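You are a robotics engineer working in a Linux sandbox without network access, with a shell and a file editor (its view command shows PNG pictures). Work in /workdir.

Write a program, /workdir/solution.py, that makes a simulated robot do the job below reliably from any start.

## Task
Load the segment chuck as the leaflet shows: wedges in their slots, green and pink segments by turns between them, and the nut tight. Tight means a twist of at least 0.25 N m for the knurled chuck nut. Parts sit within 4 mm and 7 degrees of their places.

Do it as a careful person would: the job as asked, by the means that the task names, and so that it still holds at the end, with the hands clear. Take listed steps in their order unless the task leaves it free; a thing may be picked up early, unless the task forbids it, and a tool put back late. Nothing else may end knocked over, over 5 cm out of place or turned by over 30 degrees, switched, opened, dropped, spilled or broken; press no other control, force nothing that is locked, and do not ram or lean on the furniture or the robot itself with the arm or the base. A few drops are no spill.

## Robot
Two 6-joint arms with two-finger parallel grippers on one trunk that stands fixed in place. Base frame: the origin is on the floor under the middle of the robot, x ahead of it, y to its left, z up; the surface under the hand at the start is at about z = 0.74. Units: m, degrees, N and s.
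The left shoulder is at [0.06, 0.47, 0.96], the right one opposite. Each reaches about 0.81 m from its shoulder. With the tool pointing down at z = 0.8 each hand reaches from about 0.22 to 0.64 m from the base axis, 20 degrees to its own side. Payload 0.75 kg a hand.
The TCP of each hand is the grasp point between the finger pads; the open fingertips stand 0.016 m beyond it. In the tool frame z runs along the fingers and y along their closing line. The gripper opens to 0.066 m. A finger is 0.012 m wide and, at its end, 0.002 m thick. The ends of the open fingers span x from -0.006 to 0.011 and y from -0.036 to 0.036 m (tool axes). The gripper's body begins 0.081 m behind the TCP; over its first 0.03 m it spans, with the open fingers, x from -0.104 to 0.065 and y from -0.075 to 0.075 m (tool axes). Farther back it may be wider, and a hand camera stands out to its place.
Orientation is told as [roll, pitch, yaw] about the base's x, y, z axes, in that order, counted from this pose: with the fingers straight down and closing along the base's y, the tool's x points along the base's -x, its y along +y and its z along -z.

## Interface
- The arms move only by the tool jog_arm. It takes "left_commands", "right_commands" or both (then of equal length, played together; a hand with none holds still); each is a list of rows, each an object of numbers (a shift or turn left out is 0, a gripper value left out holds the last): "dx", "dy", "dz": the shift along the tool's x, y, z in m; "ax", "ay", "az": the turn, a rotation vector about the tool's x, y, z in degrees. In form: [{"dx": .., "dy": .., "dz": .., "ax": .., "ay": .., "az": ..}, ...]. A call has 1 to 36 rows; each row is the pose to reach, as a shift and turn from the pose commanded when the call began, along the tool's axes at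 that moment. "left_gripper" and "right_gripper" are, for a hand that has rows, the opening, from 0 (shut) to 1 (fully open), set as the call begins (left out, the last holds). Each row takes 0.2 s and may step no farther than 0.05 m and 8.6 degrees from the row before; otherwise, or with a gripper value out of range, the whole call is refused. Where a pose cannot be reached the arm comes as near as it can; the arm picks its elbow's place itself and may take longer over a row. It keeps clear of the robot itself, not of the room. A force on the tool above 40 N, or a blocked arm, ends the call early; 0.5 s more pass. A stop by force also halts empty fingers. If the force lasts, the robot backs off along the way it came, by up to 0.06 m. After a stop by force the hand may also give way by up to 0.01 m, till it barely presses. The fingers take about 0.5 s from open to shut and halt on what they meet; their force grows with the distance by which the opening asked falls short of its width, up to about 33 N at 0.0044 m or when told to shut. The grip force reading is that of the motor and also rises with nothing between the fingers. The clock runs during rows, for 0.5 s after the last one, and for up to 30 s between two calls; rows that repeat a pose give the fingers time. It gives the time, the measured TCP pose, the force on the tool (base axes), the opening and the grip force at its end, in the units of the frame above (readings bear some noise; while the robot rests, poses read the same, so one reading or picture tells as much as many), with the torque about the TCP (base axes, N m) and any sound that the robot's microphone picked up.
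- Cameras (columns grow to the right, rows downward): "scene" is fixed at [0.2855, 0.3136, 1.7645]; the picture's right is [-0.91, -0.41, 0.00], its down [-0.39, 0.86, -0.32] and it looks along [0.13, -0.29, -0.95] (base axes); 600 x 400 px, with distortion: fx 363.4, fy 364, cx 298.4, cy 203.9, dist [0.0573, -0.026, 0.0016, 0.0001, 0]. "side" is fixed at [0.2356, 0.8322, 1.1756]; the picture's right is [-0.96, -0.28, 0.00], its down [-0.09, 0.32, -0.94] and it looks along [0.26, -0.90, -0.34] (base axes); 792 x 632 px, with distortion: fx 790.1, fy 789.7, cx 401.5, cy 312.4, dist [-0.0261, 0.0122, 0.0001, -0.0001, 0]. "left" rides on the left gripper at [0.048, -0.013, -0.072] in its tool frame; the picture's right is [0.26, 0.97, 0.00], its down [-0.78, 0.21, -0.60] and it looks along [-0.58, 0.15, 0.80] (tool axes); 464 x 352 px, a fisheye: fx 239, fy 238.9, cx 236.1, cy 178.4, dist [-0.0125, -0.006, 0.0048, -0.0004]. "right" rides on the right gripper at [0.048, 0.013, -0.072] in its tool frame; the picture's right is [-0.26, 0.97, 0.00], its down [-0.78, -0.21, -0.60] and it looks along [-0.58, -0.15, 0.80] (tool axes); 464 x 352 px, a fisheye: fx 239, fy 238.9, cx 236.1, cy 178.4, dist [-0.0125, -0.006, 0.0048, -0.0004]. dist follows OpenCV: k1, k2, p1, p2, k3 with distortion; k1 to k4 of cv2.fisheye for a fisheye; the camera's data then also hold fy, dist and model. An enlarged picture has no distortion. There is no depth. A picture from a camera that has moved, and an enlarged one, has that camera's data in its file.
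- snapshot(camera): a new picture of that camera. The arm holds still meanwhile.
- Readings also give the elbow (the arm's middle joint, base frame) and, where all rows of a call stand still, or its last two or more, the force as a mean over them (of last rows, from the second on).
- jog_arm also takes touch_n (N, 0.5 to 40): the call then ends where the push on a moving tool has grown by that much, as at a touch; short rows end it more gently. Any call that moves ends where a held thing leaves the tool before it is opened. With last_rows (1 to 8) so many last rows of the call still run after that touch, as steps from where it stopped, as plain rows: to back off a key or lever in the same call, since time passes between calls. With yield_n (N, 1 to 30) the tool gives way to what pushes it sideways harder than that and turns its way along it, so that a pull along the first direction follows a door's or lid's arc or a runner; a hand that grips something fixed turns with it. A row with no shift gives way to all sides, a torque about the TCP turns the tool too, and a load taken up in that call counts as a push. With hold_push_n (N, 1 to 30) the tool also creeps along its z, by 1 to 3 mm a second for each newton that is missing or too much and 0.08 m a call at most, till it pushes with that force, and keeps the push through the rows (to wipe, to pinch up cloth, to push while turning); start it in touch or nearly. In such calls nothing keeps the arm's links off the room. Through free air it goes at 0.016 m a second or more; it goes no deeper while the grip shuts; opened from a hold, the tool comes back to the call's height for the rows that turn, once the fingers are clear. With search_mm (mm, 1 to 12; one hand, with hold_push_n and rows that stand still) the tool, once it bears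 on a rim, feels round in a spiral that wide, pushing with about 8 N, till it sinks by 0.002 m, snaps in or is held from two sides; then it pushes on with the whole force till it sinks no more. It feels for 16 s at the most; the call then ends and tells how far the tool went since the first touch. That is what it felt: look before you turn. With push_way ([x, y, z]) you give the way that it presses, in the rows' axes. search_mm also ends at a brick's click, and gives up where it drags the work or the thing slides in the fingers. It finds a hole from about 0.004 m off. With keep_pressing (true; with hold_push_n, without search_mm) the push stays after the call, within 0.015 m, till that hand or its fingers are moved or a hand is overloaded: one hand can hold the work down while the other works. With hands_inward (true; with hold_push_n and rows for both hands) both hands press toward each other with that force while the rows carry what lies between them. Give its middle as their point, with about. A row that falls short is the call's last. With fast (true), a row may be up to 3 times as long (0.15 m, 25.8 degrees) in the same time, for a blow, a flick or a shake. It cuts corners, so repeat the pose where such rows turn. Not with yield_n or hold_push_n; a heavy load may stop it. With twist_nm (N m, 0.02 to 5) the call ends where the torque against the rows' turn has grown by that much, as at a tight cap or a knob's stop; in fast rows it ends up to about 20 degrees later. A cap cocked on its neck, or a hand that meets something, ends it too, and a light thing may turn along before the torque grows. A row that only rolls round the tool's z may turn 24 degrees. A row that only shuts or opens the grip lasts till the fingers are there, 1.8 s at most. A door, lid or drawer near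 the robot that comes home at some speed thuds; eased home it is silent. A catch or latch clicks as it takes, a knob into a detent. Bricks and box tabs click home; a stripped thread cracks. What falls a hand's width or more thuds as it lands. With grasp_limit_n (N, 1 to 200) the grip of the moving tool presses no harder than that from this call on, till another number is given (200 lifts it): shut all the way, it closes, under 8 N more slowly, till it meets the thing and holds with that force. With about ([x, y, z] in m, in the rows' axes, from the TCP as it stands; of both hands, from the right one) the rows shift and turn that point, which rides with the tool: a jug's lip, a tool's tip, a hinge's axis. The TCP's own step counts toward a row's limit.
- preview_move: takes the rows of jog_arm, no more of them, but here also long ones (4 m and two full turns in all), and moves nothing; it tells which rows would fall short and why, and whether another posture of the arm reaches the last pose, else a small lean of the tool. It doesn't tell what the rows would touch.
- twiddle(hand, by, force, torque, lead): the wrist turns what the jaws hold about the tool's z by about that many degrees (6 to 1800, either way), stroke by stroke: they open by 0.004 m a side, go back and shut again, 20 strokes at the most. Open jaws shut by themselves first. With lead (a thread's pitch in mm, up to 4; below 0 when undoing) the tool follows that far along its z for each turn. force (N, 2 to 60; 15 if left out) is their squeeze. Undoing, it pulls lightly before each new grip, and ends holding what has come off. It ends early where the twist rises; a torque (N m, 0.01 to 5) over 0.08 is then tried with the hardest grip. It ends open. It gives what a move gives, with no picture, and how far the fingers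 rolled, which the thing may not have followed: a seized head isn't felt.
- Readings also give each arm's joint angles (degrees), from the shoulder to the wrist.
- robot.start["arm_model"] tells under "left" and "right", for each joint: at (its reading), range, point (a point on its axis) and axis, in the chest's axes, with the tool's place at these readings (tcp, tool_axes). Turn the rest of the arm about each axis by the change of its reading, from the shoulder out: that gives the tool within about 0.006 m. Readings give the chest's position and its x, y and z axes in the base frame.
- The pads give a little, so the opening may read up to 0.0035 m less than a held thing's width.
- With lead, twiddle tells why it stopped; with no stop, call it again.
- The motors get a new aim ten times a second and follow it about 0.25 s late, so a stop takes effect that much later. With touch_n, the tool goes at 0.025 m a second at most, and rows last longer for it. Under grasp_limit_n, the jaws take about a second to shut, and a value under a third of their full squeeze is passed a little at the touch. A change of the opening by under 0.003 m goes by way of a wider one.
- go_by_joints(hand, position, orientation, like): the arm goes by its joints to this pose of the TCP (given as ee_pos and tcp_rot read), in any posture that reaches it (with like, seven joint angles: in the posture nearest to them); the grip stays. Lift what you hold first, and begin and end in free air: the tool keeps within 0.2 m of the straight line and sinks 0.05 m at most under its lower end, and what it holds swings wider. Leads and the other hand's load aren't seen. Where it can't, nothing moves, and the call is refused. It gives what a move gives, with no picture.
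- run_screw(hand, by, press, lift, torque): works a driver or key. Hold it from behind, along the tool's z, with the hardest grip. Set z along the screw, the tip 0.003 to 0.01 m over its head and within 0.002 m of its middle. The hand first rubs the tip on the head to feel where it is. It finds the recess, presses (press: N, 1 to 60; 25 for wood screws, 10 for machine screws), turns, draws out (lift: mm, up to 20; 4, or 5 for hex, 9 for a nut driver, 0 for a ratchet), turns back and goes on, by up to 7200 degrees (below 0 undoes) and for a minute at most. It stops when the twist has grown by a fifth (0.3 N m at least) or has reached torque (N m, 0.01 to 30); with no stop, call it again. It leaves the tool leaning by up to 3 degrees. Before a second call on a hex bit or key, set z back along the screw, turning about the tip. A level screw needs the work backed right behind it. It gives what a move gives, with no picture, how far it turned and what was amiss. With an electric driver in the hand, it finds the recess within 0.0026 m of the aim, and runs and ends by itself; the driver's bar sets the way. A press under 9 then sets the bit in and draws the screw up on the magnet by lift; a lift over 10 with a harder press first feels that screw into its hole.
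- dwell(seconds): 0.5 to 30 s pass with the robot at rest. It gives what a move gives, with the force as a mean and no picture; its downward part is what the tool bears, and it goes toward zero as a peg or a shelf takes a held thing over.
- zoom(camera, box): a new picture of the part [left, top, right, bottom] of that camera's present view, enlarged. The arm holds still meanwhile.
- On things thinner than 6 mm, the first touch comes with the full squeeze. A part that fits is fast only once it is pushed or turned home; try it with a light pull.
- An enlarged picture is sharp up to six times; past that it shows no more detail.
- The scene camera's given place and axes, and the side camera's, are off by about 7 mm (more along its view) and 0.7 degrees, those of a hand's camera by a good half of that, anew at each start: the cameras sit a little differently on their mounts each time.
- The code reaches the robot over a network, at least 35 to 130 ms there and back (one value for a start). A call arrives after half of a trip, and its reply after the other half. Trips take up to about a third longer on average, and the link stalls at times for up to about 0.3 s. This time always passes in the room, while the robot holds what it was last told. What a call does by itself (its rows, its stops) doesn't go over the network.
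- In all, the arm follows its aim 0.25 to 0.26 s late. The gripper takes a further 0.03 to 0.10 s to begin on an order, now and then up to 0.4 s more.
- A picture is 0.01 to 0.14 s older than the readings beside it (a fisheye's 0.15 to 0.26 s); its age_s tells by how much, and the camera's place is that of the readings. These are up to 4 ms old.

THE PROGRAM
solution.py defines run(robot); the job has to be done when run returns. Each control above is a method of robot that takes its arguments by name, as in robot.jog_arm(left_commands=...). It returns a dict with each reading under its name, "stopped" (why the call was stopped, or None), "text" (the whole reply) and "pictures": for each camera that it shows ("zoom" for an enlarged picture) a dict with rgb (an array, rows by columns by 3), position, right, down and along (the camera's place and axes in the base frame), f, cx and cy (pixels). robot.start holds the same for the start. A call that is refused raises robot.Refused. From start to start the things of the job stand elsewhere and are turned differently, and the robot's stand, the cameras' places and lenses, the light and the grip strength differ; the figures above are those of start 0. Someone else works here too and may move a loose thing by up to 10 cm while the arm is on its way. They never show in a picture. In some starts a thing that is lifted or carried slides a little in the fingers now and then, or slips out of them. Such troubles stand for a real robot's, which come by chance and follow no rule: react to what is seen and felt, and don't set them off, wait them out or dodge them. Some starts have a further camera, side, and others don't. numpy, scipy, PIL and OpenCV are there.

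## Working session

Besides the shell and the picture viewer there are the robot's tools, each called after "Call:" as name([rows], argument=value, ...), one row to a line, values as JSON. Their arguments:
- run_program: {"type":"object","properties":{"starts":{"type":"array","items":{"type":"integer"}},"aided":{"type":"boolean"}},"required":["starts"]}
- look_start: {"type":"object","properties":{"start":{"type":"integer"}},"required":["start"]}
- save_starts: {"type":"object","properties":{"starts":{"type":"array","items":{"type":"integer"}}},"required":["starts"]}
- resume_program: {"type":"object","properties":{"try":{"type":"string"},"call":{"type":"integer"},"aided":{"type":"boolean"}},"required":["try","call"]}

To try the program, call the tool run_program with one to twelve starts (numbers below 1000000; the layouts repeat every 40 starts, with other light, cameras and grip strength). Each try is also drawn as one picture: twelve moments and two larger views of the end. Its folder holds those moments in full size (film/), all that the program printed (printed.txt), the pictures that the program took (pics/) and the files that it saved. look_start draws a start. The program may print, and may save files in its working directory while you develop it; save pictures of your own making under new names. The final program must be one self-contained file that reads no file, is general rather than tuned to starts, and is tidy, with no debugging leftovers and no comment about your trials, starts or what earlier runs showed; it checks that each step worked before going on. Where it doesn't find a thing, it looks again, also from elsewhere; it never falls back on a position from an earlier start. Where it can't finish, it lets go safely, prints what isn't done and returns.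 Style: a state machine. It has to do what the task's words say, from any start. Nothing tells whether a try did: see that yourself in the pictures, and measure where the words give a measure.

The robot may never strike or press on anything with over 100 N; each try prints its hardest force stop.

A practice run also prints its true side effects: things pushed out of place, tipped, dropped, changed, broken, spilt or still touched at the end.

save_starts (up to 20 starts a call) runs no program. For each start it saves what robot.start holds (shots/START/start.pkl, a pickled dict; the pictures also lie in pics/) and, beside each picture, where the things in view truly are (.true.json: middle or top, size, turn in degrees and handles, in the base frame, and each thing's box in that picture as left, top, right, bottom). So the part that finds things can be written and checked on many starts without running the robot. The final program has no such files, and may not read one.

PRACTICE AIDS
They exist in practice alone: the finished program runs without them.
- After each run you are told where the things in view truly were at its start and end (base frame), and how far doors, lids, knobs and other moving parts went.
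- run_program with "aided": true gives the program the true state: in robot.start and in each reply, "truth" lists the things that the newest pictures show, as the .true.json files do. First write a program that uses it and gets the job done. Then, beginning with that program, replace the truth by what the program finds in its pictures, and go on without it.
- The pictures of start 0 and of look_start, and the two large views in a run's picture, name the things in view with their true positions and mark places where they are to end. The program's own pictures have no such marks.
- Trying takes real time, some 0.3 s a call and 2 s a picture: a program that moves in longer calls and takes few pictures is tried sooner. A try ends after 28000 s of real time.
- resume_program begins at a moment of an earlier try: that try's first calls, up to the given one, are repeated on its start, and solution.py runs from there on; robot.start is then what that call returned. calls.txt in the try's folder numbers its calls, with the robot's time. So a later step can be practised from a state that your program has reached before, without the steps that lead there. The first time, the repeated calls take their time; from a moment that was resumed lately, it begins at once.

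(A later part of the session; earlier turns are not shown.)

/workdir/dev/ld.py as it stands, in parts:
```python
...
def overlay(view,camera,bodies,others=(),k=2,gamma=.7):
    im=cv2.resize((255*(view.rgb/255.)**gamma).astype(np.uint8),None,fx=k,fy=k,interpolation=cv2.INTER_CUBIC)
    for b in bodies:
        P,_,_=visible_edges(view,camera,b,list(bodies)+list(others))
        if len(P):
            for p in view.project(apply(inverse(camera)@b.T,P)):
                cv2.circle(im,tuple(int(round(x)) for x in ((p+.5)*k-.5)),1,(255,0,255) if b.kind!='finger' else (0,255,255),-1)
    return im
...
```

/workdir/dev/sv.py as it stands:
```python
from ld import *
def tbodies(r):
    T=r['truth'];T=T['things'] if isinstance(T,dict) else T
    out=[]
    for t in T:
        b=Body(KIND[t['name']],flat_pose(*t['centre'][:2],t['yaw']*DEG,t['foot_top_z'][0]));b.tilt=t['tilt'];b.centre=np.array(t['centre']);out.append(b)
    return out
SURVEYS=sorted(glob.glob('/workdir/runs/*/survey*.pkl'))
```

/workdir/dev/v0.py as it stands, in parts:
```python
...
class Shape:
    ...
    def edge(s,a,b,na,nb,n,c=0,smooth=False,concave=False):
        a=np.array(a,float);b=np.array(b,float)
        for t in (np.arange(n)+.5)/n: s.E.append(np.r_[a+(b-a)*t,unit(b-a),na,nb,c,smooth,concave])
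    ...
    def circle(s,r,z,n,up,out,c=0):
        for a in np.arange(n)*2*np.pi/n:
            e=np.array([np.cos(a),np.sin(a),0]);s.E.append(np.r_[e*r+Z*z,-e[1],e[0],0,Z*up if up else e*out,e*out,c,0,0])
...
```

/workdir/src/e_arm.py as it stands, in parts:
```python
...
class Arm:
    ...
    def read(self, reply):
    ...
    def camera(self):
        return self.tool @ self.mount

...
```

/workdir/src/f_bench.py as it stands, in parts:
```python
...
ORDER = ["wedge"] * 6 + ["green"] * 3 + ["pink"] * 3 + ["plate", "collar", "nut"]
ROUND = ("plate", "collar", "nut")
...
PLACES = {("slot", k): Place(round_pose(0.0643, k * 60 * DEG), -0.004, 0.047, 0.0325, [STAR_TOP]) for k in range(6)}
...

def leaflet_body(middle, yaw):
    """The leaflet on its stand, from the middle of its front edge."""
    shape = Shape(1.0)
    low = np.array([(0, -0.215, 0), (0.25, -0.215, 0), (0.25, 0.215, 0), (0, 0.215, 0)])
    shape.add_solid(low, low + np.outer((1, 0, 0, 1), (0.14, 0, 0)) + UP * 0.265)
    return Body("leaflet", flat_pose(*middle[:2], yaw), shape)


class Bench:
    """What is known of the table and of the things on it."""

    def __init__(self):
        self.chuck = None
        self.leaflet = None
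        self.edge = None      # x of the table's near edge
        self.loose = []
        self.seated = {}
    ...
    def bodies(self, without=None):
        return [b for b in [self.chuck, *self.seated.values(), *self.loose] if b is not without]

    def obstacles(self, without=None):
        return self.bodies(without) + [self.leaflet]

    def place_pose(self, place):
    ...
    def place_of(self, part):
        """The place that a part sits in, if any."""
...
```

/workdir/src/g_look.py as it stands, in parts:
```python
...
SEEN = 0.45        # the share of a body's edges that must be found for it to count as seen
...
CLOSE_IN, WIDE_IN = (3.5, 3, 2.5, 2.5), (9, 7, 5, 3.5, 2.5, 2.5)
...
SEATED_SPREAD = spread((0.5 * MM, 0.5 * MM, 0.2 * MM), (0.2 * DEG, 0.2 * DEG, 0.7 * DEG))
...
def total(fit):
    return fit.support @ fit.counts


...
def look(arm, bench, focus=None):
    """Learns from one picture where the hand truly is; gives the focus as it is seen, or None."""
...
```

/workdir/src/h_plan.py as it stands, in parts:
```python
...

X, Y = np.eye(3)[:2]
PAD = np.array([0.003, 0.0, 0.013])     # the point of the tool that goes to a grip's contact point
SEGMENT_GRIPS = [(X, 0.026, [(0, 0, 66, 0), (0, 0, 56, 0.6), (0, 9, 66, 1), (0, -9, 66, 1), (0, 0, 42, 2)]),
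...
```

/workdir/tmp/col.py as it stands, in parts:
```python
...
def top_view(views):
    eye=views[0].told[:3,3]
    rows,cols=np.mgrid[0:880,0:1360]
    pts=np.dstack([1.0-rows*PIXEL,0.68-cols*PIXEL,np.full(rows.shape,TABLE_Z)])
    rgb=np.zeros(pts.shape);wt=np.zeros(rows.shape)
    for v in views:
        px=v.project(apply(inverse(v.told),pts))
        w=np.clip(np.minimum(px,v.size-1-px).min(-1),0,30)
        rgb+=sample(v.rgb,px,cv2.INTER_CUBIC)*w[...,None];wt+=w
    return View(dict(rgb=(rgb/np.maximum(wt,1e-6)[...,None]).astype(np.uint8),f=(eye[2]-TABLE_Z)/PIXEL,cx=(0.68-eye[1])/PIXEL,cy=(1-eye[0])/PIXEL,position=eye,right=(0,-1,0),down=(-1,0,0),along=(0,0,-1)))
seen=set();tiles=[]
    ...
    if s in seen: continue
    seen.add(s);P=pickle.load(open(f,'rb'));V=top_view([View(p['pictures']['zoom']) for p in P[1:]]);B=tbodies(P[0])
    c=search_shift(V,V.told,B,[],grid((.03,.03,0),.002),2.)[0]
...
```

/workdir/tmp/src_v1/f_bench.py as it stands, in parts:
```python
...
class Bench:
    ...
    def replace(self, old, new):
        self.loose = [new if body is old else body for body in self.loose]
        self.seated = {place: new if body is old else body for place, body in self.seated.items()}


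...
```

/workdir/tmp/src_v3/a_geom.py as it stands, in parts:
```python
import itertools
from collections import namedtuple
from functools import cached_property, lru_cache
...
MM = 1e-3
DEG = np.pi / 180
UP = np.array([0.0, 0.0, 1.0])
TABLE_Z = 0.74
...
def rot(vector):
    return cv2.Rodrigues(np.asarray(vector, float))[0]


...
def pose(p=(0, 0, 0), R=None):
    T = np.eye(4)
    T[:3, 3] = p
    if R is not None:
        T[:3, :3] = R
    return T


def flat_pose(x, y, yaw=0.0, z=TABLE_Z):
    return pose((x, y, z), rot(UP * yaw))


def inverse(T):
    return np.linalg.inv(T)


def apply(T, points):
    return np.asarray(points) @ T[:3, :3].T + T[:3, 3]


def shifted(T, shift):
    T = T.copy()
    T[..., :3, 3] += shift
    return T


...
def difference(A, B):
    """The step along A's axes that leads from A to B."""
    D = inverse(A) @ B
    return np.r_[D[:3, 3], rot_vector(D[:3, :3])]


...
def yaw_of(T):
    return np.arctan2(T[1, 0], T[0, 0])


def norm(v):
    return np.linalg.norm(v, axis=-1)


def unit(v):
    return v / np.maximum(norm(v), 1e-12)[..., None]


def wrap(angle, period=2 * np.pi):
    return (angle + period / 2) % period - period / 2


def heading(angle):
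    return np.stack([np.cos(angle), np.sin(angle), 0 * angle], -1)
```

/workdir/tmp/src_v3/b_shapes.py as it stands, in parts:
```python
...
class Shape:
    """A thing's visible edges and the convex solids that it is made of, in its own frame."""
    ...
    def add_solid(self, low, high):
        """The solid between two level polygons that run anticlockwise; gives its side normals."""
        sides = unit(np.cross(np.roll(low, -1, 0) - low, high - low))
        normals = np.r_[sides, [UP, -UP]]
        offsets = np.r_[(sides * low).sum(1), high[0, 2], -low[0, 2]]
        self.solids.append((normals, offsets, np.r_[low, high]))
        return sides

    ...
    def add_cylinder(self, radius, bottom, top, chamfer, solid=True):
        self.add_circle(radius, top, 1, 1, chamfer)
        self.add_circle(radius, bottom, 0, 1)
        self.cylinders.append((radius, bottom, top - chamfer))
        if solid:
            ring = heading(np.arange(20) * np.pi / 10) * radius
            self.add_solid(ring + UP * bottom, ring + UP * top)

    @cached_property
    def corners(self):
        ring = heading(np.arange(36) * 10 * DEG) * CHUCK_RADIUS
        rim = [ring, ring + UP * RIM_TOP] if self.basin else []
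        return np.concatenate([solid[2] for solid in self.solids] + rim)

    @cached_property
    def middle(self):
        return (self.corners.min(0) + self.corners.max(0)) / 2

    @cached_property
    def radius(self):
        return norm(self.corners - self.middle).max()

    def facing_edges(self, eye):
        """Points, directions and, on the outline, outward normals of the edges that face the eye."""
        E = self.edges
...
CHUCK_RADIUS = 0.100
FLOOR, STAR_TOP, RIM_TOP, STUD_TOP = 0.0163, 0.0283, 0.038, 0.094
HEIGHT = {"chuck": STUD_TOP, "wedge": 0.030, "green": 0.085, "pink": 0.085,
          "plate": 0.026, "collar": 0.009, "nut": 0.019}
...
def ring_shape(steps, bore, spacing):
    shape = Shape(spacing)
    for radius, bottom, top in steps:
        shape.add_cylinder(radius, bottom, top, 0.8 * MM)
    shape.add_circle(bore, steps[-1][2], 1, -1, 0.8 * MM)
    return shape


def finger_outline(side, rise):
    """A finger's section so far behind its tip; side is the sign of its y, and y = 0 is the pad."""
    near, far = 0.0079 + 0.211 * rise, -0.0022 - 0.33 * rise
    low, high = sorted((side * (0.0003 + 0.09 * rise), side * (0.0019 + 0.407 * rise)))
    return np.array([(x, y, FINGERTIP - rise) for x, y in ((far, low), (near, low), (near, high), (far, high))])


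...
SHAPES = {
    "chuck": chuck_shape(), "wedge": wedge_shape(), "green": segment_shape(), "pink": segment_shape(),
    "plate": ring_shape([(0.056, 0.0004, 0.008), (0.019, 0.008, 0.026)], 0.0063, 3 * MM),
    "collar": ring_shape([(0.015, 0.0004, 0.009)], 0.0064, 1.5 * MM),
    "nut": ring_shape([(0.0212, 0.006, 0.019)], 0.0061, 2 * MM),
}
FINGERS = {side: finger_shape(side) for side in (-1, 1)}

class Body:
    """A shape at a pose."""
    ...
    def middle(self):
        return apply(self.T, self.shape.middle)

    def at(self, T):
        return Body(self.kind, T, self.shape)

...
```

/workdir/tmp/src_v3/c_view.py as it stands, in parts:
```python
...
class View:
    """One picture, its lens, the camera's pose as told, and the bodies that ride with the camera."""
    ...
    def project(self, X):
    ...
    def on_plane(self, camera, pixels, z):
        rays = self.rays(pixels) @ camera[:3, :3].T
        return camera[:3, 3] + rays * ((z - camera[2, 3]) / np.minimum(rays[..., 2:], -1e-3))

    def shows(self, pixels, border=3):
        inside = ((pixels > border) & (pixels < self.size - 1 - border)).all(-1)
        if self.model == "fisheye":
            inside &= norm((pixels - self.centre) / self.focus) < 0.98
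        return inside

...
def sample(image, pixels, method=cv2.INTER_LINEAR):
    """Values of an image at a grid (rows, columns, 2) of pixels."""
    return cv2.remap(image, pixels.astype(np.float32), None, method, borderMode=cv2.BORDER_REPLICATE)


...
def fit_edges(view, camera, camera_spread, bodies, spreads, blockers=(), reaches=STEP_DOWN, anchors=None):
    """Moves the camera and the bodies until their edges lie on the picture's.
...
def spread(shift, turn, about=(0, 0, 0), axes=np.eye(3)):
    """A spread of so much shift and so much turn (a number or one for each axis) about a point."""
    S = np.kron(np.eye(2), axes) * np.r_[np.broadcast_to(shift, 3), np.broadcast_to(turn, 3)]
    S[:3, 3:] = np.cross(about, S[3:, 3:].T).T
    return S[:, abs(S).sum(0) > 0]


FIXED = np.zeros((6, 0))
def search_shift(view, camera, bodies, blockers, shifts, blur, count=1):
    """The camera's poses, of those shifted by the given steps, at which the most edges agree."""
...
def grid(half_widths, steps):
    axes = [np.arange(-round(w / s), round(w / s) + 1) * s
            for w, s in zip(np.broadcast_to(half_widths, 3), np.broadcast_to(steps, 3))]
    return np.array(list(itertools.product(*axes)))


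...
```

View /workdir/tmp/o.png

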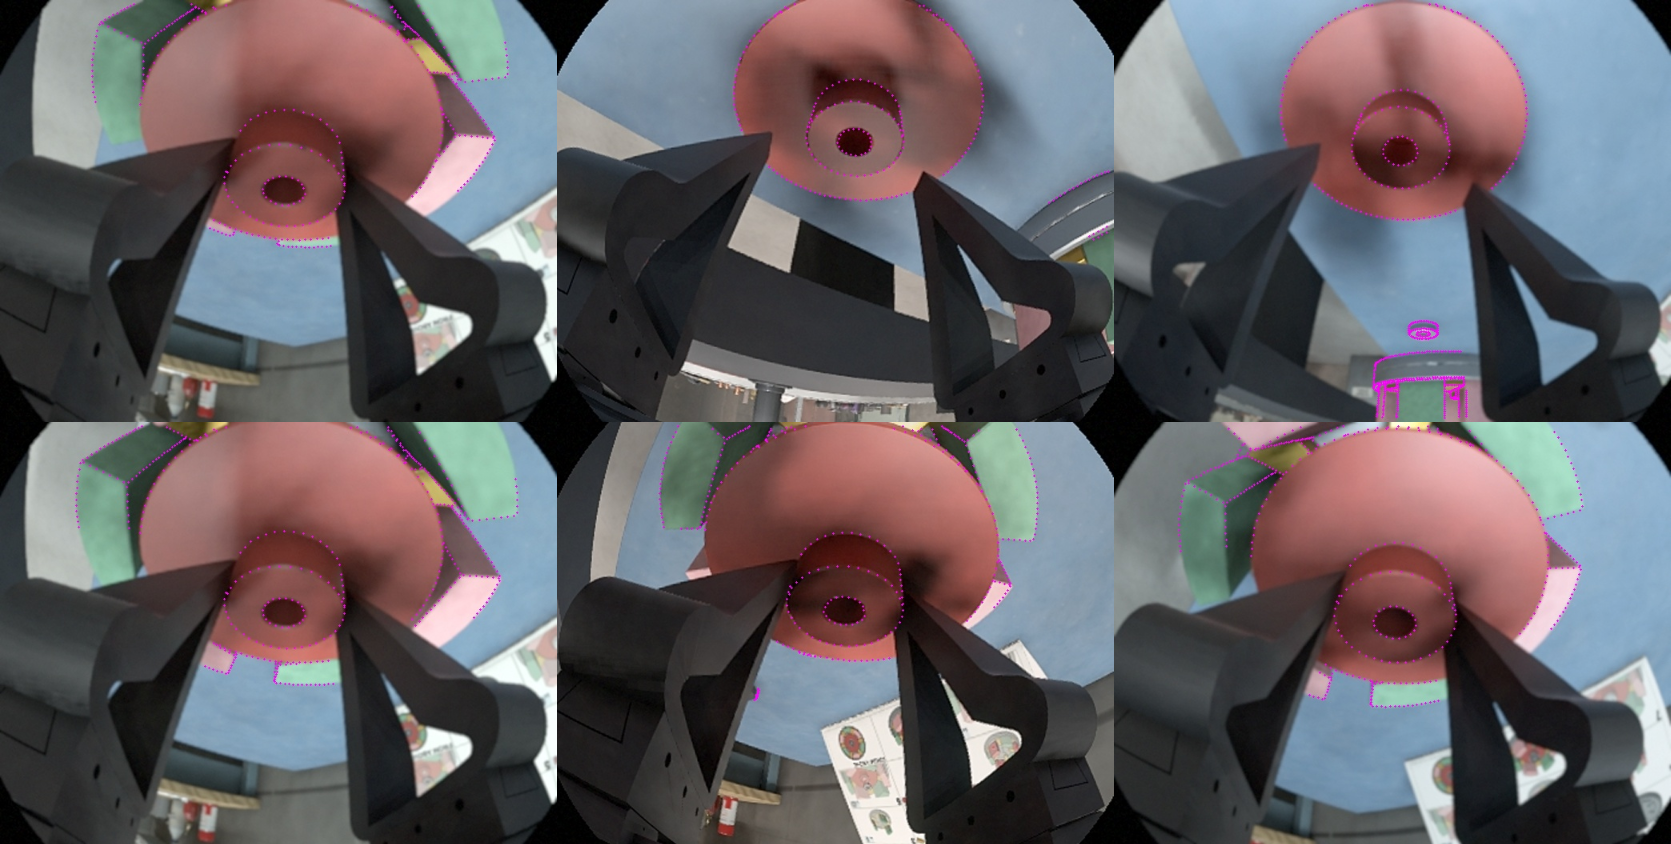

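```bash
cd /workdir && cp -r src tmp/src_v4 && cat > src/i_find.py <<'E'
# ---------------------------------------------------------------- finding things by colour and outline

HUES = {"wedge": -80 * DEG, "green": -152 * DEG, "pink": 10 * DEG, "plate": 0.0}
TABLE_HUE = 145 * DEG
FOUND = 0.62                            # the share of its edges that a new find must show
SLIDE_SPREAD = (6 * MM, 6 * MM, 0.2 * MM), (0.3 * DEG, 0.3 * DEG, 8 * DEG)
TUMBLE_SPREAD = (12 * MM, 12 * DEG)
SIDES = {"wedge": [(-0.13, 1, 0), (1, 0, 0)], "green": [(-1, 0, 0), (1, 0, 0), (-0.41, 1, 0)]}
SIDES["pink"] = SIDES["green"]          # the faces, besides its foot, that a part may come to lie on

Find = namedtuple("Find", "merit support body")


def top_view(robot):
    """The table from straight above, a millimetre a pixel, put together from enlarged scene pictures."""
    height, width = robot.start["pictures"]["scene"]["rgb"].shape[:2]
    rows, columns = np.mgrid[:880, :1360]
    points = np.dstack([1.0 - rows * MM, 0.68 - columns * MM, np.full(rows.shape, TABLE_Z)])
    colours, weights = 0.0, 1e-6
    for corner in itertools.product((0, 0.325, 0.65), repeat=2):
        box = np.r_[corner, np.add(corner, 0.35)] * (width, height, width, height)
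        view = View(robot.zoom(camera="scene", box=[round(side) for side in box.tolist()])["pictures"]["zoom"])
        pixels = view.project(apply(inverse(view.told), points))
        weight = np.clip(np.minimum(pixels, view.size - 1 - pixels).min(-1), 0, 30)[..., None]
        colours, weights = colours + sample(view.rgb, pixels, cv2.INTER_CUBIC) * weight, weights + weight
    eye = view.told[:3, 3]
    return View({"rgb": (colours / weights).astype(np.uint8), "f": (eye[2] - TABLE_Z) / MM, "cx": (0.68 - eye[1]) / MM,
                 "cy": (1.0 - eye[0]) / MM, "position": eye, "right": -Y, "down": -X, "along": -UP})


def turns_with(down, kind):
    """The ways that a part may be turned with this direction of its own pointing down."""
    tilt = Rotation.align_vectors([-UP], [down])[0].as_matrix()
    alike = kind in ROUND and abs(down[2]) > 0.99
    return [rot(UP * yaw) @ tilt for yaw in ([0] if alike else np.arange(0, 360, 12) * DEG)]


def resting(kind):
    """The part's axes, and the height of its middle, for each way that it may lie on the table."""
    shape = SHAPES[kind]
    corners = np.r_[shape.corners, np.zeros((kind in ROUND, 3))]
    return [(R, ((shape.middle - corners) @ R[2]).max())
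            for down in [-UP, *SIDES.get(kind, [])] for R in turns_with(unit(np.array(down)), kind)]


def tumbled(kind):
    """The same for a part that has fallen into the chuck, where it may lean any way."""
    if kind in ROUND:
        downs = [rot(Y * tilt) @ -UP for tilt in np.arange(0, 91, 18) * DEG]
    else:
        downs = [heading(np.array(k * 2.4)) * np.sqrt(1 - z * z) - UP * z for k, z in enumerate(np.linspace(1, 0, 40))]
    return [(R, 0.03 + 0.6 * SHAPES[kind].radius) for down in downs for R in turns_with(down, kind)]


class Sight:
    """One picture, whose pixels vote by their colour for each kind of thing until a found thing covers them."""

    def __init__(self, view, camera):
        self.view, self.camera = view, camera
        logs = np.log(cv2.GaussianBlur(view.rgb.astype(np.float32), (0, 0), 1.0) + 6)
        chroma = logs[..., 0] - logs[..., 1] + 1j * (logs[..., 2] - logs[..., 1])
        depths = {kind: along.real - 1.4 * abs(along.imag) for kind, hue in [*HUES.items(), ("table", TABLE_HUE)]
                  for along in [(chroma * np.exp(-1j * hue)).astype(np.complex64)]}
        blue = depths.pop("table")
        things = np.clip(3 - 5 * blue / np.median(blue[blue >= min(0.08, blue.max())]), -1, 1)
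        self.table = cv2.morphologyEx(np.uint8(things < 0), cv2.MORPH_OPEN, np.ones((15, 15)))
        self.ground = self.hull([np.argwhere(self.table)[:, ::-1]])
        colours = {kind: np.clip((depth - 0.05) / 0.04, -1, 1) for kind, depth in depths.items()}
        coloured = np.max(list(colours.values()), 0)
        unsure = np.where(view.rgb.min(-1) > 225, 0, np.where(coloured > 0, -0.2, -1)).astype(np.float32)
        self.votes = {kind: np.maximum(votes, unsure) for kind, votes in colours.items()}
        self.votes.update(dict.fromkeys(("nut", "collar"), np.minimum(things, -np.minimum(coloured, 0.2)) * self.ground))
        self.votes.update(dict.fromkeys(("chuck", "leaflet"), things * self.ground))
        pixels = np.dstack(np.meshgrid(*map(np.arange, view.size)))
        self.open = np.float32(view.shows(pixels, -1) & view.rgb.any(-1))
        for rider in view.riders:
            self.cover(rider.at(camera @ rider.T))

    def hull(self, point_sets, size=None):
        mask = np.zeros((self.view.size if size is None else size)[::-1], np.float32)
        for points in filter(len, point_sets):
            cv2.fillConvexPoly(mask, cv2.convexHull(points.round().astype(np.int32)), 1)
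        return mask

    def pixels(self, points):
        return self.view.project(apply(inverse(self.camera), points))

    def outlines(self, body):
        pieces = [solid[2] for solid in body.shape.solids] + body.shape.rim
        return [self.pixels(apply(body.T, corners)) for corners in pieces]

    def cover(self, body, margin=3):
        self.open *= 1 - cv2.dilate(self.hull(self.outlines(body)), np.ones((2 * margin + 1,) * 2))

    def tally(self, body):
        """The sum of the votes within a body's outline, and the number of them."""
        inside = self.hull(self.outlines(body)) * self.open
        return (inside * self.votes[body.kind]).sum(), inside.sum()

    def moved_to(self, body, pixel, height):
        return body.at(shifted(body.T, self.view.on_plane(self.camera, pixel, height) - body.middle))

    def slide(self, votes, body, reach):
        """The most votes that a body's outline gathers within so many of its sizes, and the body slid there."""
        outlines = self.outlines(body)
        low, high = np.concatenate(outlines).min(0), np.concatenate(outlines).max(0)
        scale = (high - low).max() / 64
        size, border = np.ceil((high - low) / scale).astype(int) + 1, round(64 * reach)
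        window = cv2.warpAffine(votes, np.c_[np.eye(2) * scale, low - border * scale], (size + 2 * border).tolist(),
                                flags=cv2.INTER_LINEAR | cv2.WARP_INVERSE_MAP)
        stencil = self.hull([(outline - low) / scale for outline in outlines], size)
        _, most, _, place = cv2.minMaxLoc(cv2.matchTemplate(window, stencil, cv2.TM_CCORR))
        pixel = self.pixels(body.middle) + np.subtract(place, border) * scale
        return most * scale ** 2, self.moved_to(body, pixel, body.middle[2])

    def seeds(self, kind, radius):
        """Pixels in the thick of what is left of a kind's colour, the best first."""
        size = radius * self.view.focus[0] / (self.camera[2, 3] - TABLE_Z)
        rest = self.ground.copy()
        while True:
            field = cv2.blur(self.votes[kind] * self.open, (round(2 * size),) * 2) * rest
            _, most, _, seed = cv2.minMaxLoc(field)
            if most < 0.3:
                return
            cv2.circle(rest, seed, round(3 * size), 0, -1)
            yield np.array(seed, float)

    def find_leaflet(self):
        votes = self.votes["leaflet"] * self.open
        bodies = [Body("leaflet", flat_pose(0.7, 0, yaw)) for yaw in np.arange(-45, 46, 3) * DEG]
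        for reach in (0.8, 0.15, 0.08):
            counts, bodies = zip(*(self.slide(votes, body, reach) for body in bodies))
        return bodies[np.argmax(counts)]

    def find_chuck(self, load, yaw):
        """The chuck's pose, given the parts that it holds (in its own frame) and the yaw that it had."""
        votes = self.votes["chuck"] * self.open
        for seed in itertools.islice(self.seeds("chuck", 0.05), 3):
            chuck = self.moved_to(Body("chuck", flat_pose(0, 0, yaw)), seed, TABLE_Z + STUD_TOP / 2)
            for reach in (0.4, 0.1):
                chuck = self.slide(votes, chuck, reach)[1]
            turns = np.arange(-180, 180, 6) * DEG if load else np.arange(-30, 30, 6) * DEG
            poses = [chuck.T @ pose(R=rot(UP * turn)) for turn in turns]
            if load:
                agreement = [sum(self.votes_on_top(part.at(T @ part.T)) for part in load) for T in poses]
                poses = [poses[i] for i in np.argsort(0.3 * abs(turns) - agreement)[:3]]
            support, T = max((self.fit_chuck(T, load) for T in poses), key=lambda found: found[0])
            if support > SEEN:
                return T
        return None

    def votes_on_top(self, part):
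        top = part.shape.corners[part.shape.corners[:, 2] > HEIGHT[part.kind] - MM]
        pixels = self.pixels(apply(part.T, 0.7 * top + 0.3 * top.mean(0)))
        return sample(self.votes[part.kind], pixels[None]).mean()

    def fit_chuck(self, T, load):
        back = inverse(self.camera)
        bodies = [Body("chuck", T)] + [part.at(T @ part.T) for part in load]
        room = spread((6 * MM, 6 * MM, 0), (0, 0, 5 * DEG), apply(back, T[:3, 3]), back[:3, :3])
        fit = fit_edges(self.view, self.camera, room, bodies, [FIXED] * len(bodies), reaches=WIDE_IN)
        return total(fit) / max(fit.counts.sum(), 60), self.camera @ inverse(fit.camera) @ T

    def doubts(self, bench):
        """The places whose parts do not show as they should."""
        parts = list(bench.seated.values())
        fit = fit_edges(self.view, self.camera, FIXED, parts, [SEATED_SPREAD] * len(parts), [bench.chuck], CLOSE_IN)
        return [place for place, part, support, count in zip(bench.seated, parts, fit.support, fit.counts)
                if count >= 25 and (support < SEEN or self.votes_on_top(part) < -0.5)]

    def best_find(self, kind, seed, lies, room, known):
        """The part that best explains the colour round a seed and the edges there."""
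        votes = self.votes[kind] * self.open
        slid = [self.slide(votes, self.moved_to(Body(kind, pose(R=R)), seed, TABLE_Z + height), 0.45)
                for R, height in lies]
        bodies = []
        for _, body in sorted(slid, key=lambda found: -found[0]):
            if len(bodies) < 4 + len(lies) // 100 and all(norm(difference(body.T, other.T)[3:]) > 28 * DEG
                                                          for other in bodies):
                bodies.append(self.slide(votes, body, 0.1)[1])
        finds = []
        for body in bodies:
            fit = fit_edges(self.view, self.camera, FIXED, [body], [spread(*room, body.shape.middle, body.T[:3, :3].T)],
                            known, (9, 9) + WIDE_IN)
            gathered, count = self.tally(fit.bodies[0])
            support = fit.support[0] if fit.counts[0] >= 15 and gathered > 0.3 * count else 0
            finds.append(Find(gathered * support ** 2, support, fit.bodies[0]))
        return max(finds, key=lambda find: find.merit)

    def find_parts(self, bench, close_up):
        """Adds the missing parts that show to the bench; gives the points that want a closer look."""
        for body in bench.bodies(bench.chuck):
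            self.cover(body)
        basin = self.hull(self.outlines(bench.chuck) if bench.chuck else [])
        self.ground = np.maximum(self.ground, basin)
        hints = []
        for kind in ("plate", "green", "pink", "wedge", "green", "wedge", "nut", "collar"):
            radius = {"plate": 0.025, "nut": 0.010}.get(kind, 0.006)
            for seed in itertools.islice(self.seeds(kind, radius), 5 + bench.missing()[kind]):
                if not bench.missing()[kind]:
                    break
                within = basin[int(seed[1]), int(seed[0])]
                find = self.best_find(kind, seed, resting(kind), SLIDE_SPREAD, bench.bodies())
                if close_up and (within or find.support < 0.75):
                    find = max(find, self.best_find(kind, seed, tumbled(kind), TUMBLE_SPREAD, bench.bodies()),
                               key=lambda find: find.merit)
                if find.support > FOUND and (close_up or bench.stands_free(find.body)):
                    bench.add(find.body)
                    self.cover(find.body)
                else:
                    hints.append((kind, self.view.on_plane(self.camera, seed, TABLE_Z + 0.03)))
        return [point for kind, point in hints if bench.missing()[kind]]


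E
python3 - <<'E'
import re
def sub(f,a,b,n=1):
    s=open(f).read();assert s.count(a)>=1,(f,a);open(f,'w').write(s.replace(a,b) if n==0 else s.replace(a,b,n))
f='/workdir/src/a_geom.py'
sub(f,'from collections import namedtuple','from collections import Counter, namedtuple')
sub(f,'UP = np.array([0.0, 0.0, 1.0])','X, Y, UP = np.eye(3)')
sub('/workdir/src/h_plan.py','X, Y = np.eye(3)[:2]\n','')
f='/workdir/src/b_shapes.py'
sub(f,'''    @cached_property
    def corners(self):
        ring = heading(np.arange(36) * 10 * DEG) * CHUCK_RADIUS
        rim = [ring, ring + UP * RIM_TOP] if self.basin else []
        return np.concatenate([solid[2] for solid in self.solids] + rim)
''','''    @cached_property
    def rim(self):
        ring = heading(np.arange(36) * 10 * DEG) * CHUCK_RADIUS
        return [np.r_[ring, ring + UP * RIM_TOP]] if self.basin else []

    @cached_property
    def corners(self):
        return np.concatenate([solid[2] for solid in self.solids] + self.rim)
''')
sub(f,'''def finger_outline(''','''def leaflet_shape():
    """A leaning board and its foot, from the middle of their front edge."""
    shape = Shape(1.0)
    plan = np.array([(0, -0.21, 0), (1, -0.21, 0), (1, 0.21, 0), (0, 0.21, 0)])
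    board, foot = plan * (0.006, 1, 1), plan * (0.23, 1, 1)
    shape.add_solid(board, board + (0.149, 0, 0.257))
    shape.add_solid(foot, foot + UP * 0.012)
    return shape


def finger_outline(''')
sub(f,'''    "nut": ring_shape([(0.0212, 0.006, 0.019)], 0.0061, 2 * MM),
''','''    "nut": ring_shape([(0.0212, 0.006, 0.019)], 0.0061, 2 * MM),
    "leaflet": leaflet_shape(),
''')
f='/workdir/src/f_bench.py'
s=open(f).read();a=s.index('def leaflet_body');b=s.index('class Bench');open(f,'w').write(s[:a]+s[b:])
sub(f,'''        return [b for b in [self.chuck, *self.seated.values(), *self.loose] if b is not without]

    def obstacles(self, without=None):
        return self.bodies(without) + [self.leaflet]
''','''        return [body for body in [self.chuck, *self.seated.values(), *self.loose] if body and body is not without]

    def obstacles(self, without=None):
        return self.bodies(without) + [self.leaflet] * bool(self.leaflet)

    def missing(self):
        return Counter(ORDER) - Counter(body.kind for body in self.bodies())

    def stands_free(self, part):
        """Whether a part stands upright on the table."""
        beside = not self.chuck or norm((part.middle - self.chuck.middle)[:2]) > CHUCK_RADIUS + 0.005
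        return beside and part.T[2, 2] > np.cos(8 * DEG) and part.T[2, 3] < TABLE_Z + 0.008

    def add(self, part):
        place = self.chuck and self.place_of(part)
        if place:
            self.seated[place] = part
        else:
            self.loose.append(part)

    def move_chuck(self, T):
        """Puts the chuck, and what it holds, at a pose, unless it is about there."""
        if not self.chuck:
            self.chuck = Body("chuck", T)
        step = difference(self.chuck.T, T)
        if norm(step[:3]) > 2.5 * MM or norm(step[3:]) > 2 * DEG:
            motion = T @ inverse(self.chuck.T)
            for body in [self.chuck, *self.seated.values()]:
                body.T = motion @ body.T
''')
E
cat > dev/tsv.py <<'E'
from sv import *
import time
class Replay:
    def __init__(s,P): s.P=P;s.start=P[0];s.order={(i*195,j*130):P[1+i*3+j] for i in range(3) for j in range(3)}
    def zoom(s,camera,box): return s.order[tuple(box[:2])]
def scene_survey(view,bench):
    sight=Sight(view,view.told)
    rows=sight.table.sum(1);bench.edge=1-np.flatnonzero(rows>.3*rows.max()).max()*MM
    bench.leaflet=sight.find_leaflet();sight.cover(bench.leaflet,10)
    load=[p.at(inverse(bench.chuck.T)@p.T) for p in bench.seated.values()]
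    T=sight.find_chuck(load,yaw_of(bench.chuck.T) if bench.chuck else 0)
    if T is None: print('NO CHUCK')
    else: bench.move_chuck(T)
    d=sight.doubts(bench) if bench.seated else []
    bench.loose=[]
    return d,sight.find_parts(bench,False),sight
if __name__=='__main__':
  for n,f in list(enumerate(SURVEYS))[int(sys.argv[1]):int(sys.argv[2]):int(sys.argv[3]) if len(sys.argv)>3 else 1]:
    P=pickle.load(open(f,'rb'));t0=time.time();V=top_view(Replay(P));B=tbodies(P[0]);t1=time.time()
    b=Bench();ins=[x for x in B[1:] if norm(x.T[:2,3]-B[0].T[:2,3])<.1]
    if ins:
        b.chuck=Body('chuck',B[0].T.copy())
        for x in ins:
            k=min((k for k in PLACES if k[0]=={'wedge':'slot','green':'pocket','pink':'pocket'}.get(x.kind,x.kind)),key=lambda k:norm((b.chuck.T@PLACES[k].pose-x.T)[:3,3]));b.seated[k]=x.at(x.T.copy())
        b.move_chuck(b.chuck.T@flat_pose(.05,.03,.3,0))
    d,h,S=scene_survey(V,b)
    U=[x for x in B if x.tilt<5];c=search_shift(V,V.told,U,[],grid((.03,.03,0),.002),2.)[0];cam=fit_edges(V,c,spread(.01,DEG),U,[FIXED]*len(U),reaches=WIDE_IN).camera
    errs=[]
    for x in [b.chuck]+b.loose:
        p=V.on_plane(cam,V.project(apply(inverse(V.told),x.T[:3,3])),.74)
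        t=min((t for t in B if t.kind==x.kind),key=lambda t:norm(t.T[:2,3]-p[:2]))
        errs.append((norm(t.T[:2,3]-p[:2])/MM,0 if x.kind in ROUND else abs(wrap(yaw_of(x.T)-yaw_of(t.T),np.pi/3 if x.kind=='chuck' and not ins else 2*np.pi))/DEG))
    errs=np.array(errs)
    print(n,f.split('runs/')[1][4:-4],f'edge {b.edge:.3f} leaf {b.leaflet.T[:2,3]} {yaw_of(b.leaflet.T)/DEG:.0f} ch {errs[0].round(1)} max {errs.max(0).round(1)}',dict(b.missing()),d,len(h),f'{t1-t0:.1f} {time.time()-t1:.1f}s',flush=True)
    im=overlay(V,V.told,b.bodies(),k=1,gamma=1)
    for o in S.outlines(b.leaflet): cv2.polylines(im,[cv2.convexHull(o.astype(np.int32))],True,(255,0,0),2)
    for p in h: cv2.circle(im,tuple(S.pixels(p).astype(int)),8,(255,255,0),2)
    cv2.imwrite(f'/workdir/tmp/sv_{n:02d}.jpg',im[...,::-1])
E
cd /workdir && python3 -c "import scipy,cv2,numpy;print(scipy.__version__,cv2.__version__,numpy.__version__)"; python3 dev/tsv.py 0 54 9
```

```text
1.16.1 4.12.0 2.3.5Traceback (most recent call last):
  File "/workdir/dev/tsv.py", line 26, in <module>
    d,h,S=scene_survey(V,b)
          ~~~~~~~~~~~~^^^^^
  File "/workdir/dev/tsv.py", line 16, in scene_survey
    return d,sight.find_parts(bench,False),sight
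             ~~~~~~~~~~~~~~~~^^^^^^^^^^^^^
  File "/workdir/src/i_find.py", line 203, in find_parts
    find = self.best_find(kind, seed, resting(kind), SLIDE_SPREAD, bench.bodies())
                                      ~~~~~~~^^^^^^
  File "/workdir/src/i_find.py", line 41, in resting
    corners = np.r_[shape.corners, np.zeros((kind in ROUND, 3))]
                                   ~~~~~~~~^^^^^^^^^^^^^^^^^^^^
TypeError: an integer is required
```

```bash
cd /workdir && sed -i 's/np.r_\[shape.corners, np.zeros((kind in ROUND, 3))\]/np.r_[shape.corners, np.zeros((1, 3))]/' src/i_find.py && (python3 dev/tsv.py 0 54 2 > tmp/a.txt 2>&1 & python3 dev/tsv.py 1 54 2 > tmp/b.txt 2>&1; wait); sort -n tmp/a.txt tmp/b.txt
```

```text
0 start40/survey edge 0.237 leaf [ 0.68 -0.08] -6 ch [0.6 0.7] max [1.2 0.8] {'collar': 1, 'nut': 1} [] 12 1.3 2.4s
1 start41/survey edge 0.196 leaf [0.58 0.06] 0 ch [0.2 0.1] max [0.8 1. ] {'collar': 1, 'nut': 1} [] 12 1.3 2.4s
2 start53/survey edge 0.127 leaf [ 0.64 -0.08] -6 ch [0.2 0.7] max [0.7 1.3] {'collar': 1, 'nut': 1} [] 12 1.2 2.6s
3 start63/survey edge 0.307 leaf [0.77 0.02] 9 ch [0.3 0.9] max [0.9 1.4] {'collar': 1, 'nut': 1} [] 12 1.1 2.5s
4 start40/survey edge 0.237 leaf [ 0.68 -0.08] -6 ch [0.6 0.7] max [1.2 1.1] {'collar': 1, 'nut': 1} [] 12 1.3 2.6s
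5 start41/survey edge 0.195 leaf [0.58 0.06] 0 ch [0.1 0.1] max [0.9 1. ] {'collar': 1, 'nut': 1} [] 12 1.2 2.6s
6 start53/survey edge 0.126 leaf [ 0.64 -0.08] -6 ch [0.2 0.8] max [0.6 1.3] {'collar': 1, 'nut': 1} [] 12 1.3 2.6s
7 start63/survey edge 0.307 leaf [0.77 0.02] 9 ch [0.4 0.9] max [0.9 1.4] {'collar': 1, 'nut': 1} [] 12 1.2 2.5s
8 start40/survey edge 0.237 leaf [ 0.68 -0.08] -6 ch [0.6 0.7] max [1.2 1. ] {'collar': 1, 'nut': 1} [] 12 1.1 2.4s
9 start41/survey edge 0.195 leaf [0.59 0.06] 0 ch [0.1 0.2] max [0.9 1. ] {'collar': 1, 'nut': 1} [] 12 1.1 2.4s
10 start53/survey edge 0.127 leaf [ 0.64 -0.08] -6 ch [0.2 0.8] max [0.7 1.3] {'collar': 1, 'nut': 1} [] 12 1.2 2.6s
11 start63/survey edge 0.307 leaf [0.77 0.02] 9 ch [0.3 0.9] max [0.9 1.4] {'collar': 1, 'nut': 1} [] 12 1.2 2.6s
12 start101/survey_012 edge 0.269 leaf [ 0.72 -0.07] 9 ch [0.7 0. ] max [0.9 0.8] {'collar': 1, 'nut': 1} [] 12 1.2 3.0s
13 start101/survey_052 edge 0.269 leaf [ 0.72 -0.07] 9 ch [0.7 0.3] max [0.8 0.9] {'collar': 1, 'nut': 1} [] 12 1.2 3.0s
14 start101/survey_511 edge 0.269 leaf [ 0.72 -0.07] 9 ch [  0.9 120.1] max [  0.9 120.1] {'collar': 1} [] 6 1.2 1.1s
15 start106/survey_012 edge 0.294 leaf [ 0.76 -0.06] 6 ch [0.3 0.2] max [1.  1.4] {'nut': 1} [] 6 1.1 2.6s
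16 start106/survey_082 edge 0.294 leaf [ 0.76 -0.06] 6 ch [0.2 0.1] max [1.  1.3] {'collar': 1, 'nut': 1} [] 12 1.1 2.5s
17 start106/survey_108 edge 0.295 leaf [ 0.76 -0.06] 6 ch [0.1 0.1] max [1.1 1.2] {'collar': 1, 'nut': 1} [] 12 1.1 2.5s
18 start106/survey_142 edge 0.295 leaf [ 0.76 -0.06] 6 ch [0.5 0.4] max [0.8 1.5] {} [] 0 1.1 2.5s
19 start106/survey_489 edge 0.294 leaf [ 0.76 -0.06] 6 ch [0.4 0.5] max [1.  1.1] {} [] 0 1.0 1.0s
20 start114/survey_012 edge 0.286 leaf [ 0.73 -0.09] 15 ch [0.5 0.7] max [1.2 1.4] {'collar': 1, 'nut': 1} [] 12 1.2 2.7s
21 start114/survey_063 edge 0.286 leaf [ 0.73 -0.09] 15 ch [0.8 0.3] max [0.8 1.4] {'collar': 1, 'nut': 1} [] 12 1.1 2.4s
22 start114/survey_087 edge 0.286 leaf [ 0.73 -0.09] 15 ch [0.7 0.2] max [0.8 1.5] {'collar': 1, 'nut': 1} [] 12 1.0 2.4s
23 start114/survey_116 edge 0.286 leaf [ 0.73 -0.09] 15 ch [0.7 0.3] max [0.8 1.5] {'collar': 1, 'nut': 1} [] 12 1.1 2.4s
24 start114/survey_223 edge 0.286 leaf [ 0.73 -0.09] 15 ch [0.6 0.2] max [0.8 1.3] {'collar': 1, 'nut': 1} [] 12 1.0 1.9s
25 start114/survey_426 edge 0.286 leaf [ 0.73 -0.09] 15 ch [0.5 0.1] max [0.5 0.1] {'pink': 1, 'collar': 1, 'nut': 1} [] 18 1.1 2.0s
26 start116/survey_012 edge 0.284 leaf [0.68 0.01] 0 ch [0.7 0.3] max [0.8 1. ] {'collar': 1, 'nut': 1} [] 12 1.1 2.4s
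27 start116/survey_052 edge 0.284 leaf [0.68 0.01] 0 ch [0.4 0.1] max [0.7 1. ] {'collar': 1, 'nut': 1} [] 12 1.1 2.4s
28 start116/survey_102 edge 0.284 leaf [0.68 0.01] 0 ch [0.2 0.4] max [0.9 1. ] {'collar': 1, 'nut': 1} [] 12 1.1 2.5s
29 start116/survey_530 edge 0.284 leaf [0.68 0.01] 0 ch [0.5 0.1] max [0.5 0.1] {} [('plate', 0)] 0 1.1 1.1s
30 start119/survey_012 edge 0.290 leaf [ 0.75 -0.04] 0 ch [0.8 0.2] max [0.8 2.1] {'collar': 1, 'nut': 1} [] 12 1.1 2.6s
31 start119/survey_075 edge 0.290 leaf [ 0.75 -0.04] 0 ch [0.6 1. ] max [0.9 2.1] {'collar': 1, 'nut': 1} [] 12 1.0 2.5s
32 start80/survey_012 edge 0.239 leaf [ 0.69 -0.09] -6 ch [0.3 0.2] max [0.9 1. ] {'collar': 1} [] 6 1.1 2.8s
33 start80/survey_071 edge 0.239 leaf [ 0.69 -0.09] -6 ch [0.7 0.2] max [0.8 1. ] {'collar': 1, 'nut': 1} [] 12 1.1 2.5s
34 start80/survey_097 edge 0.239 leaf [ 0.69 -0.09] -6 ch [0.7 0.1] max [0.8 1. ] {'collar': 1, 'nut': 1} [] 12 1.1 2.5s
35 start80/survey_146 edge 0.239 leaf [ 0.69 -0.09] -6 ch [0.7 0.1] max [0.9 1. ] {'collar': 1, 'nut': 1} [] 12 1.1 2.4s
36 start82/survey_012 edge 0.238 leaf [ 0.7 -0.1] 3 ch [0.1 0.3] max [0.9 0.8] {'collar': 1, 'nut': 1} [] 12 1.1 2.8s
37 start82/survey_050 edge 0.238 leaf [ 0.7 -0.1] 3 ch [0.5 0.3] max [0.8 0.8] {'collar': 1, 'nut': 1} [] 12 1.2 2.9s
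38 start82/survey_425 edge 0.238 leaf [ 0.7 -0.1] 3 ch [0.2 0.1] max [0.2 0.1] {} [] 0 1.1 1.1s
39 start83/survey_012 edge 0.291 leaf [ 0.71 -0.21] 15 ch [0.6 0.2] max [0.8 1.6] {'collar': 1, 'nut': 1} [] 12 1.2 2.6s
40 start83/survey_064 edge 0.291 leaf [ 0.71 -0.21] 15 ch [0.4 0.1] max [0.8 1.1] {'collar': 1, 'nut': 1} [] 12 1.2 2.6s
41 start83/survey_090 edge 0.291 leaf [ 0.71 -0.21] 15 ch [0.8 0.5] max [0.8 1.3] {'collar': 1, 'nut': 1} [] 12 1.3 2.6s
42 start83/survey_119 edge 0.291 leaf [ 0.71 -0.21] 15 ch [0.8 0.4] max [0.8 1.2] {'collar': 1, 'nut': 1} [] 12 1.2 2.7s
43 start83/survey_408 edge 0.291 leaf [ 0.71 -0.21] 15 ch [0.7 0.3] max [0.7 1.3] {'green': 1, 'collar': 1, 'nut': 1} [] 12 1.1 1.5s
44 start89/survey_012 edge 0.236 leaf [ 0.69 -0.14] 6 ch [0.6 0. ] max [1.2 1.1] {'collar': 1, 'nut': 1} [] 12 1.2 2.6s
45 start89/survey_049 edge 0.236 leaf [ 0.69 -0.13] 9 ch [0.5 0.5] max [1.2 1.1] {'collar': 1, 'nut': 1} [] 12 1.1 2.7s
46 start90/survey_012 edge 0.287 leaf [ 0.7  -0.05] -3 ch [0.1 0.8] max [0.8 1.3] {} [] 0 1.1 2.5s
47 start90/survey_071 edge 0.287 leaf [ 0.7  -0.05] -3 ch [0.2 0.4] max [1.1 1.2] {} [] 0 1.1 2.6s
48 start97/survey_012 edge 0.186 leaf [ 0.62 -0.22] 6 ch [0.1 0.6] max [1.  1.6] {'pink': 3, 'collar': 1, 'nut': 1} [] 17 1.1 3.0s
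49 start97/survey_049 edge 0.186 leaf [ 0.62 -0.22] 6 ch [0.4 0.7] max [1.2 1.6] {'pink': 3, 'collar': 1, 'nut': 1} [] 17 1.1 2.9s
50 start97/survey_181 edge 0.186 leaf [ 0.63 -0.21] 3 ch [0.3 0.3] max [1.  1.7] {'pink': 3, 'collar': 1, 'nut': 1} [] 17 1.2 2.4s
51 start97/survey_536 edge 0.186 leaf [ 0.62 -0.22] 6 ch [0.4 0.3] max [0.4 0.3] {} [] 0 1.1 1.1s
52 start98/survey_012 edge 0.302 leaf [0.67 0.09] 3 ch [0.5 0.1] max [1.3 1.6] {'collar': 1, 'nut': 1} [] 12 1.0 2.6s
53 start98/survey_051 edge 0.302 leaf [0.67 0.09] 3 ch [0.5 0.5] max [0.9 1.6] {'collar': 1, 'nut': 1} [] 12 1.2 2.7s
```

```bash
cd /workdir && python3 - <<'E'
import cv2,numpy as np
ims=[cv2.resize(cv2.imread(f'tmp/sv_{n:02d}.jpg'),None,fx=.62,fy=.62,interpolation=cv2.INTER_AREA) for n in (0,2,25,48)]
cv2.imwrite('tmp/o.png',np.vstack([np.hstack(ims[:2]),np.hstack(ims[2:])]))
E
```

```text
(no output)
```

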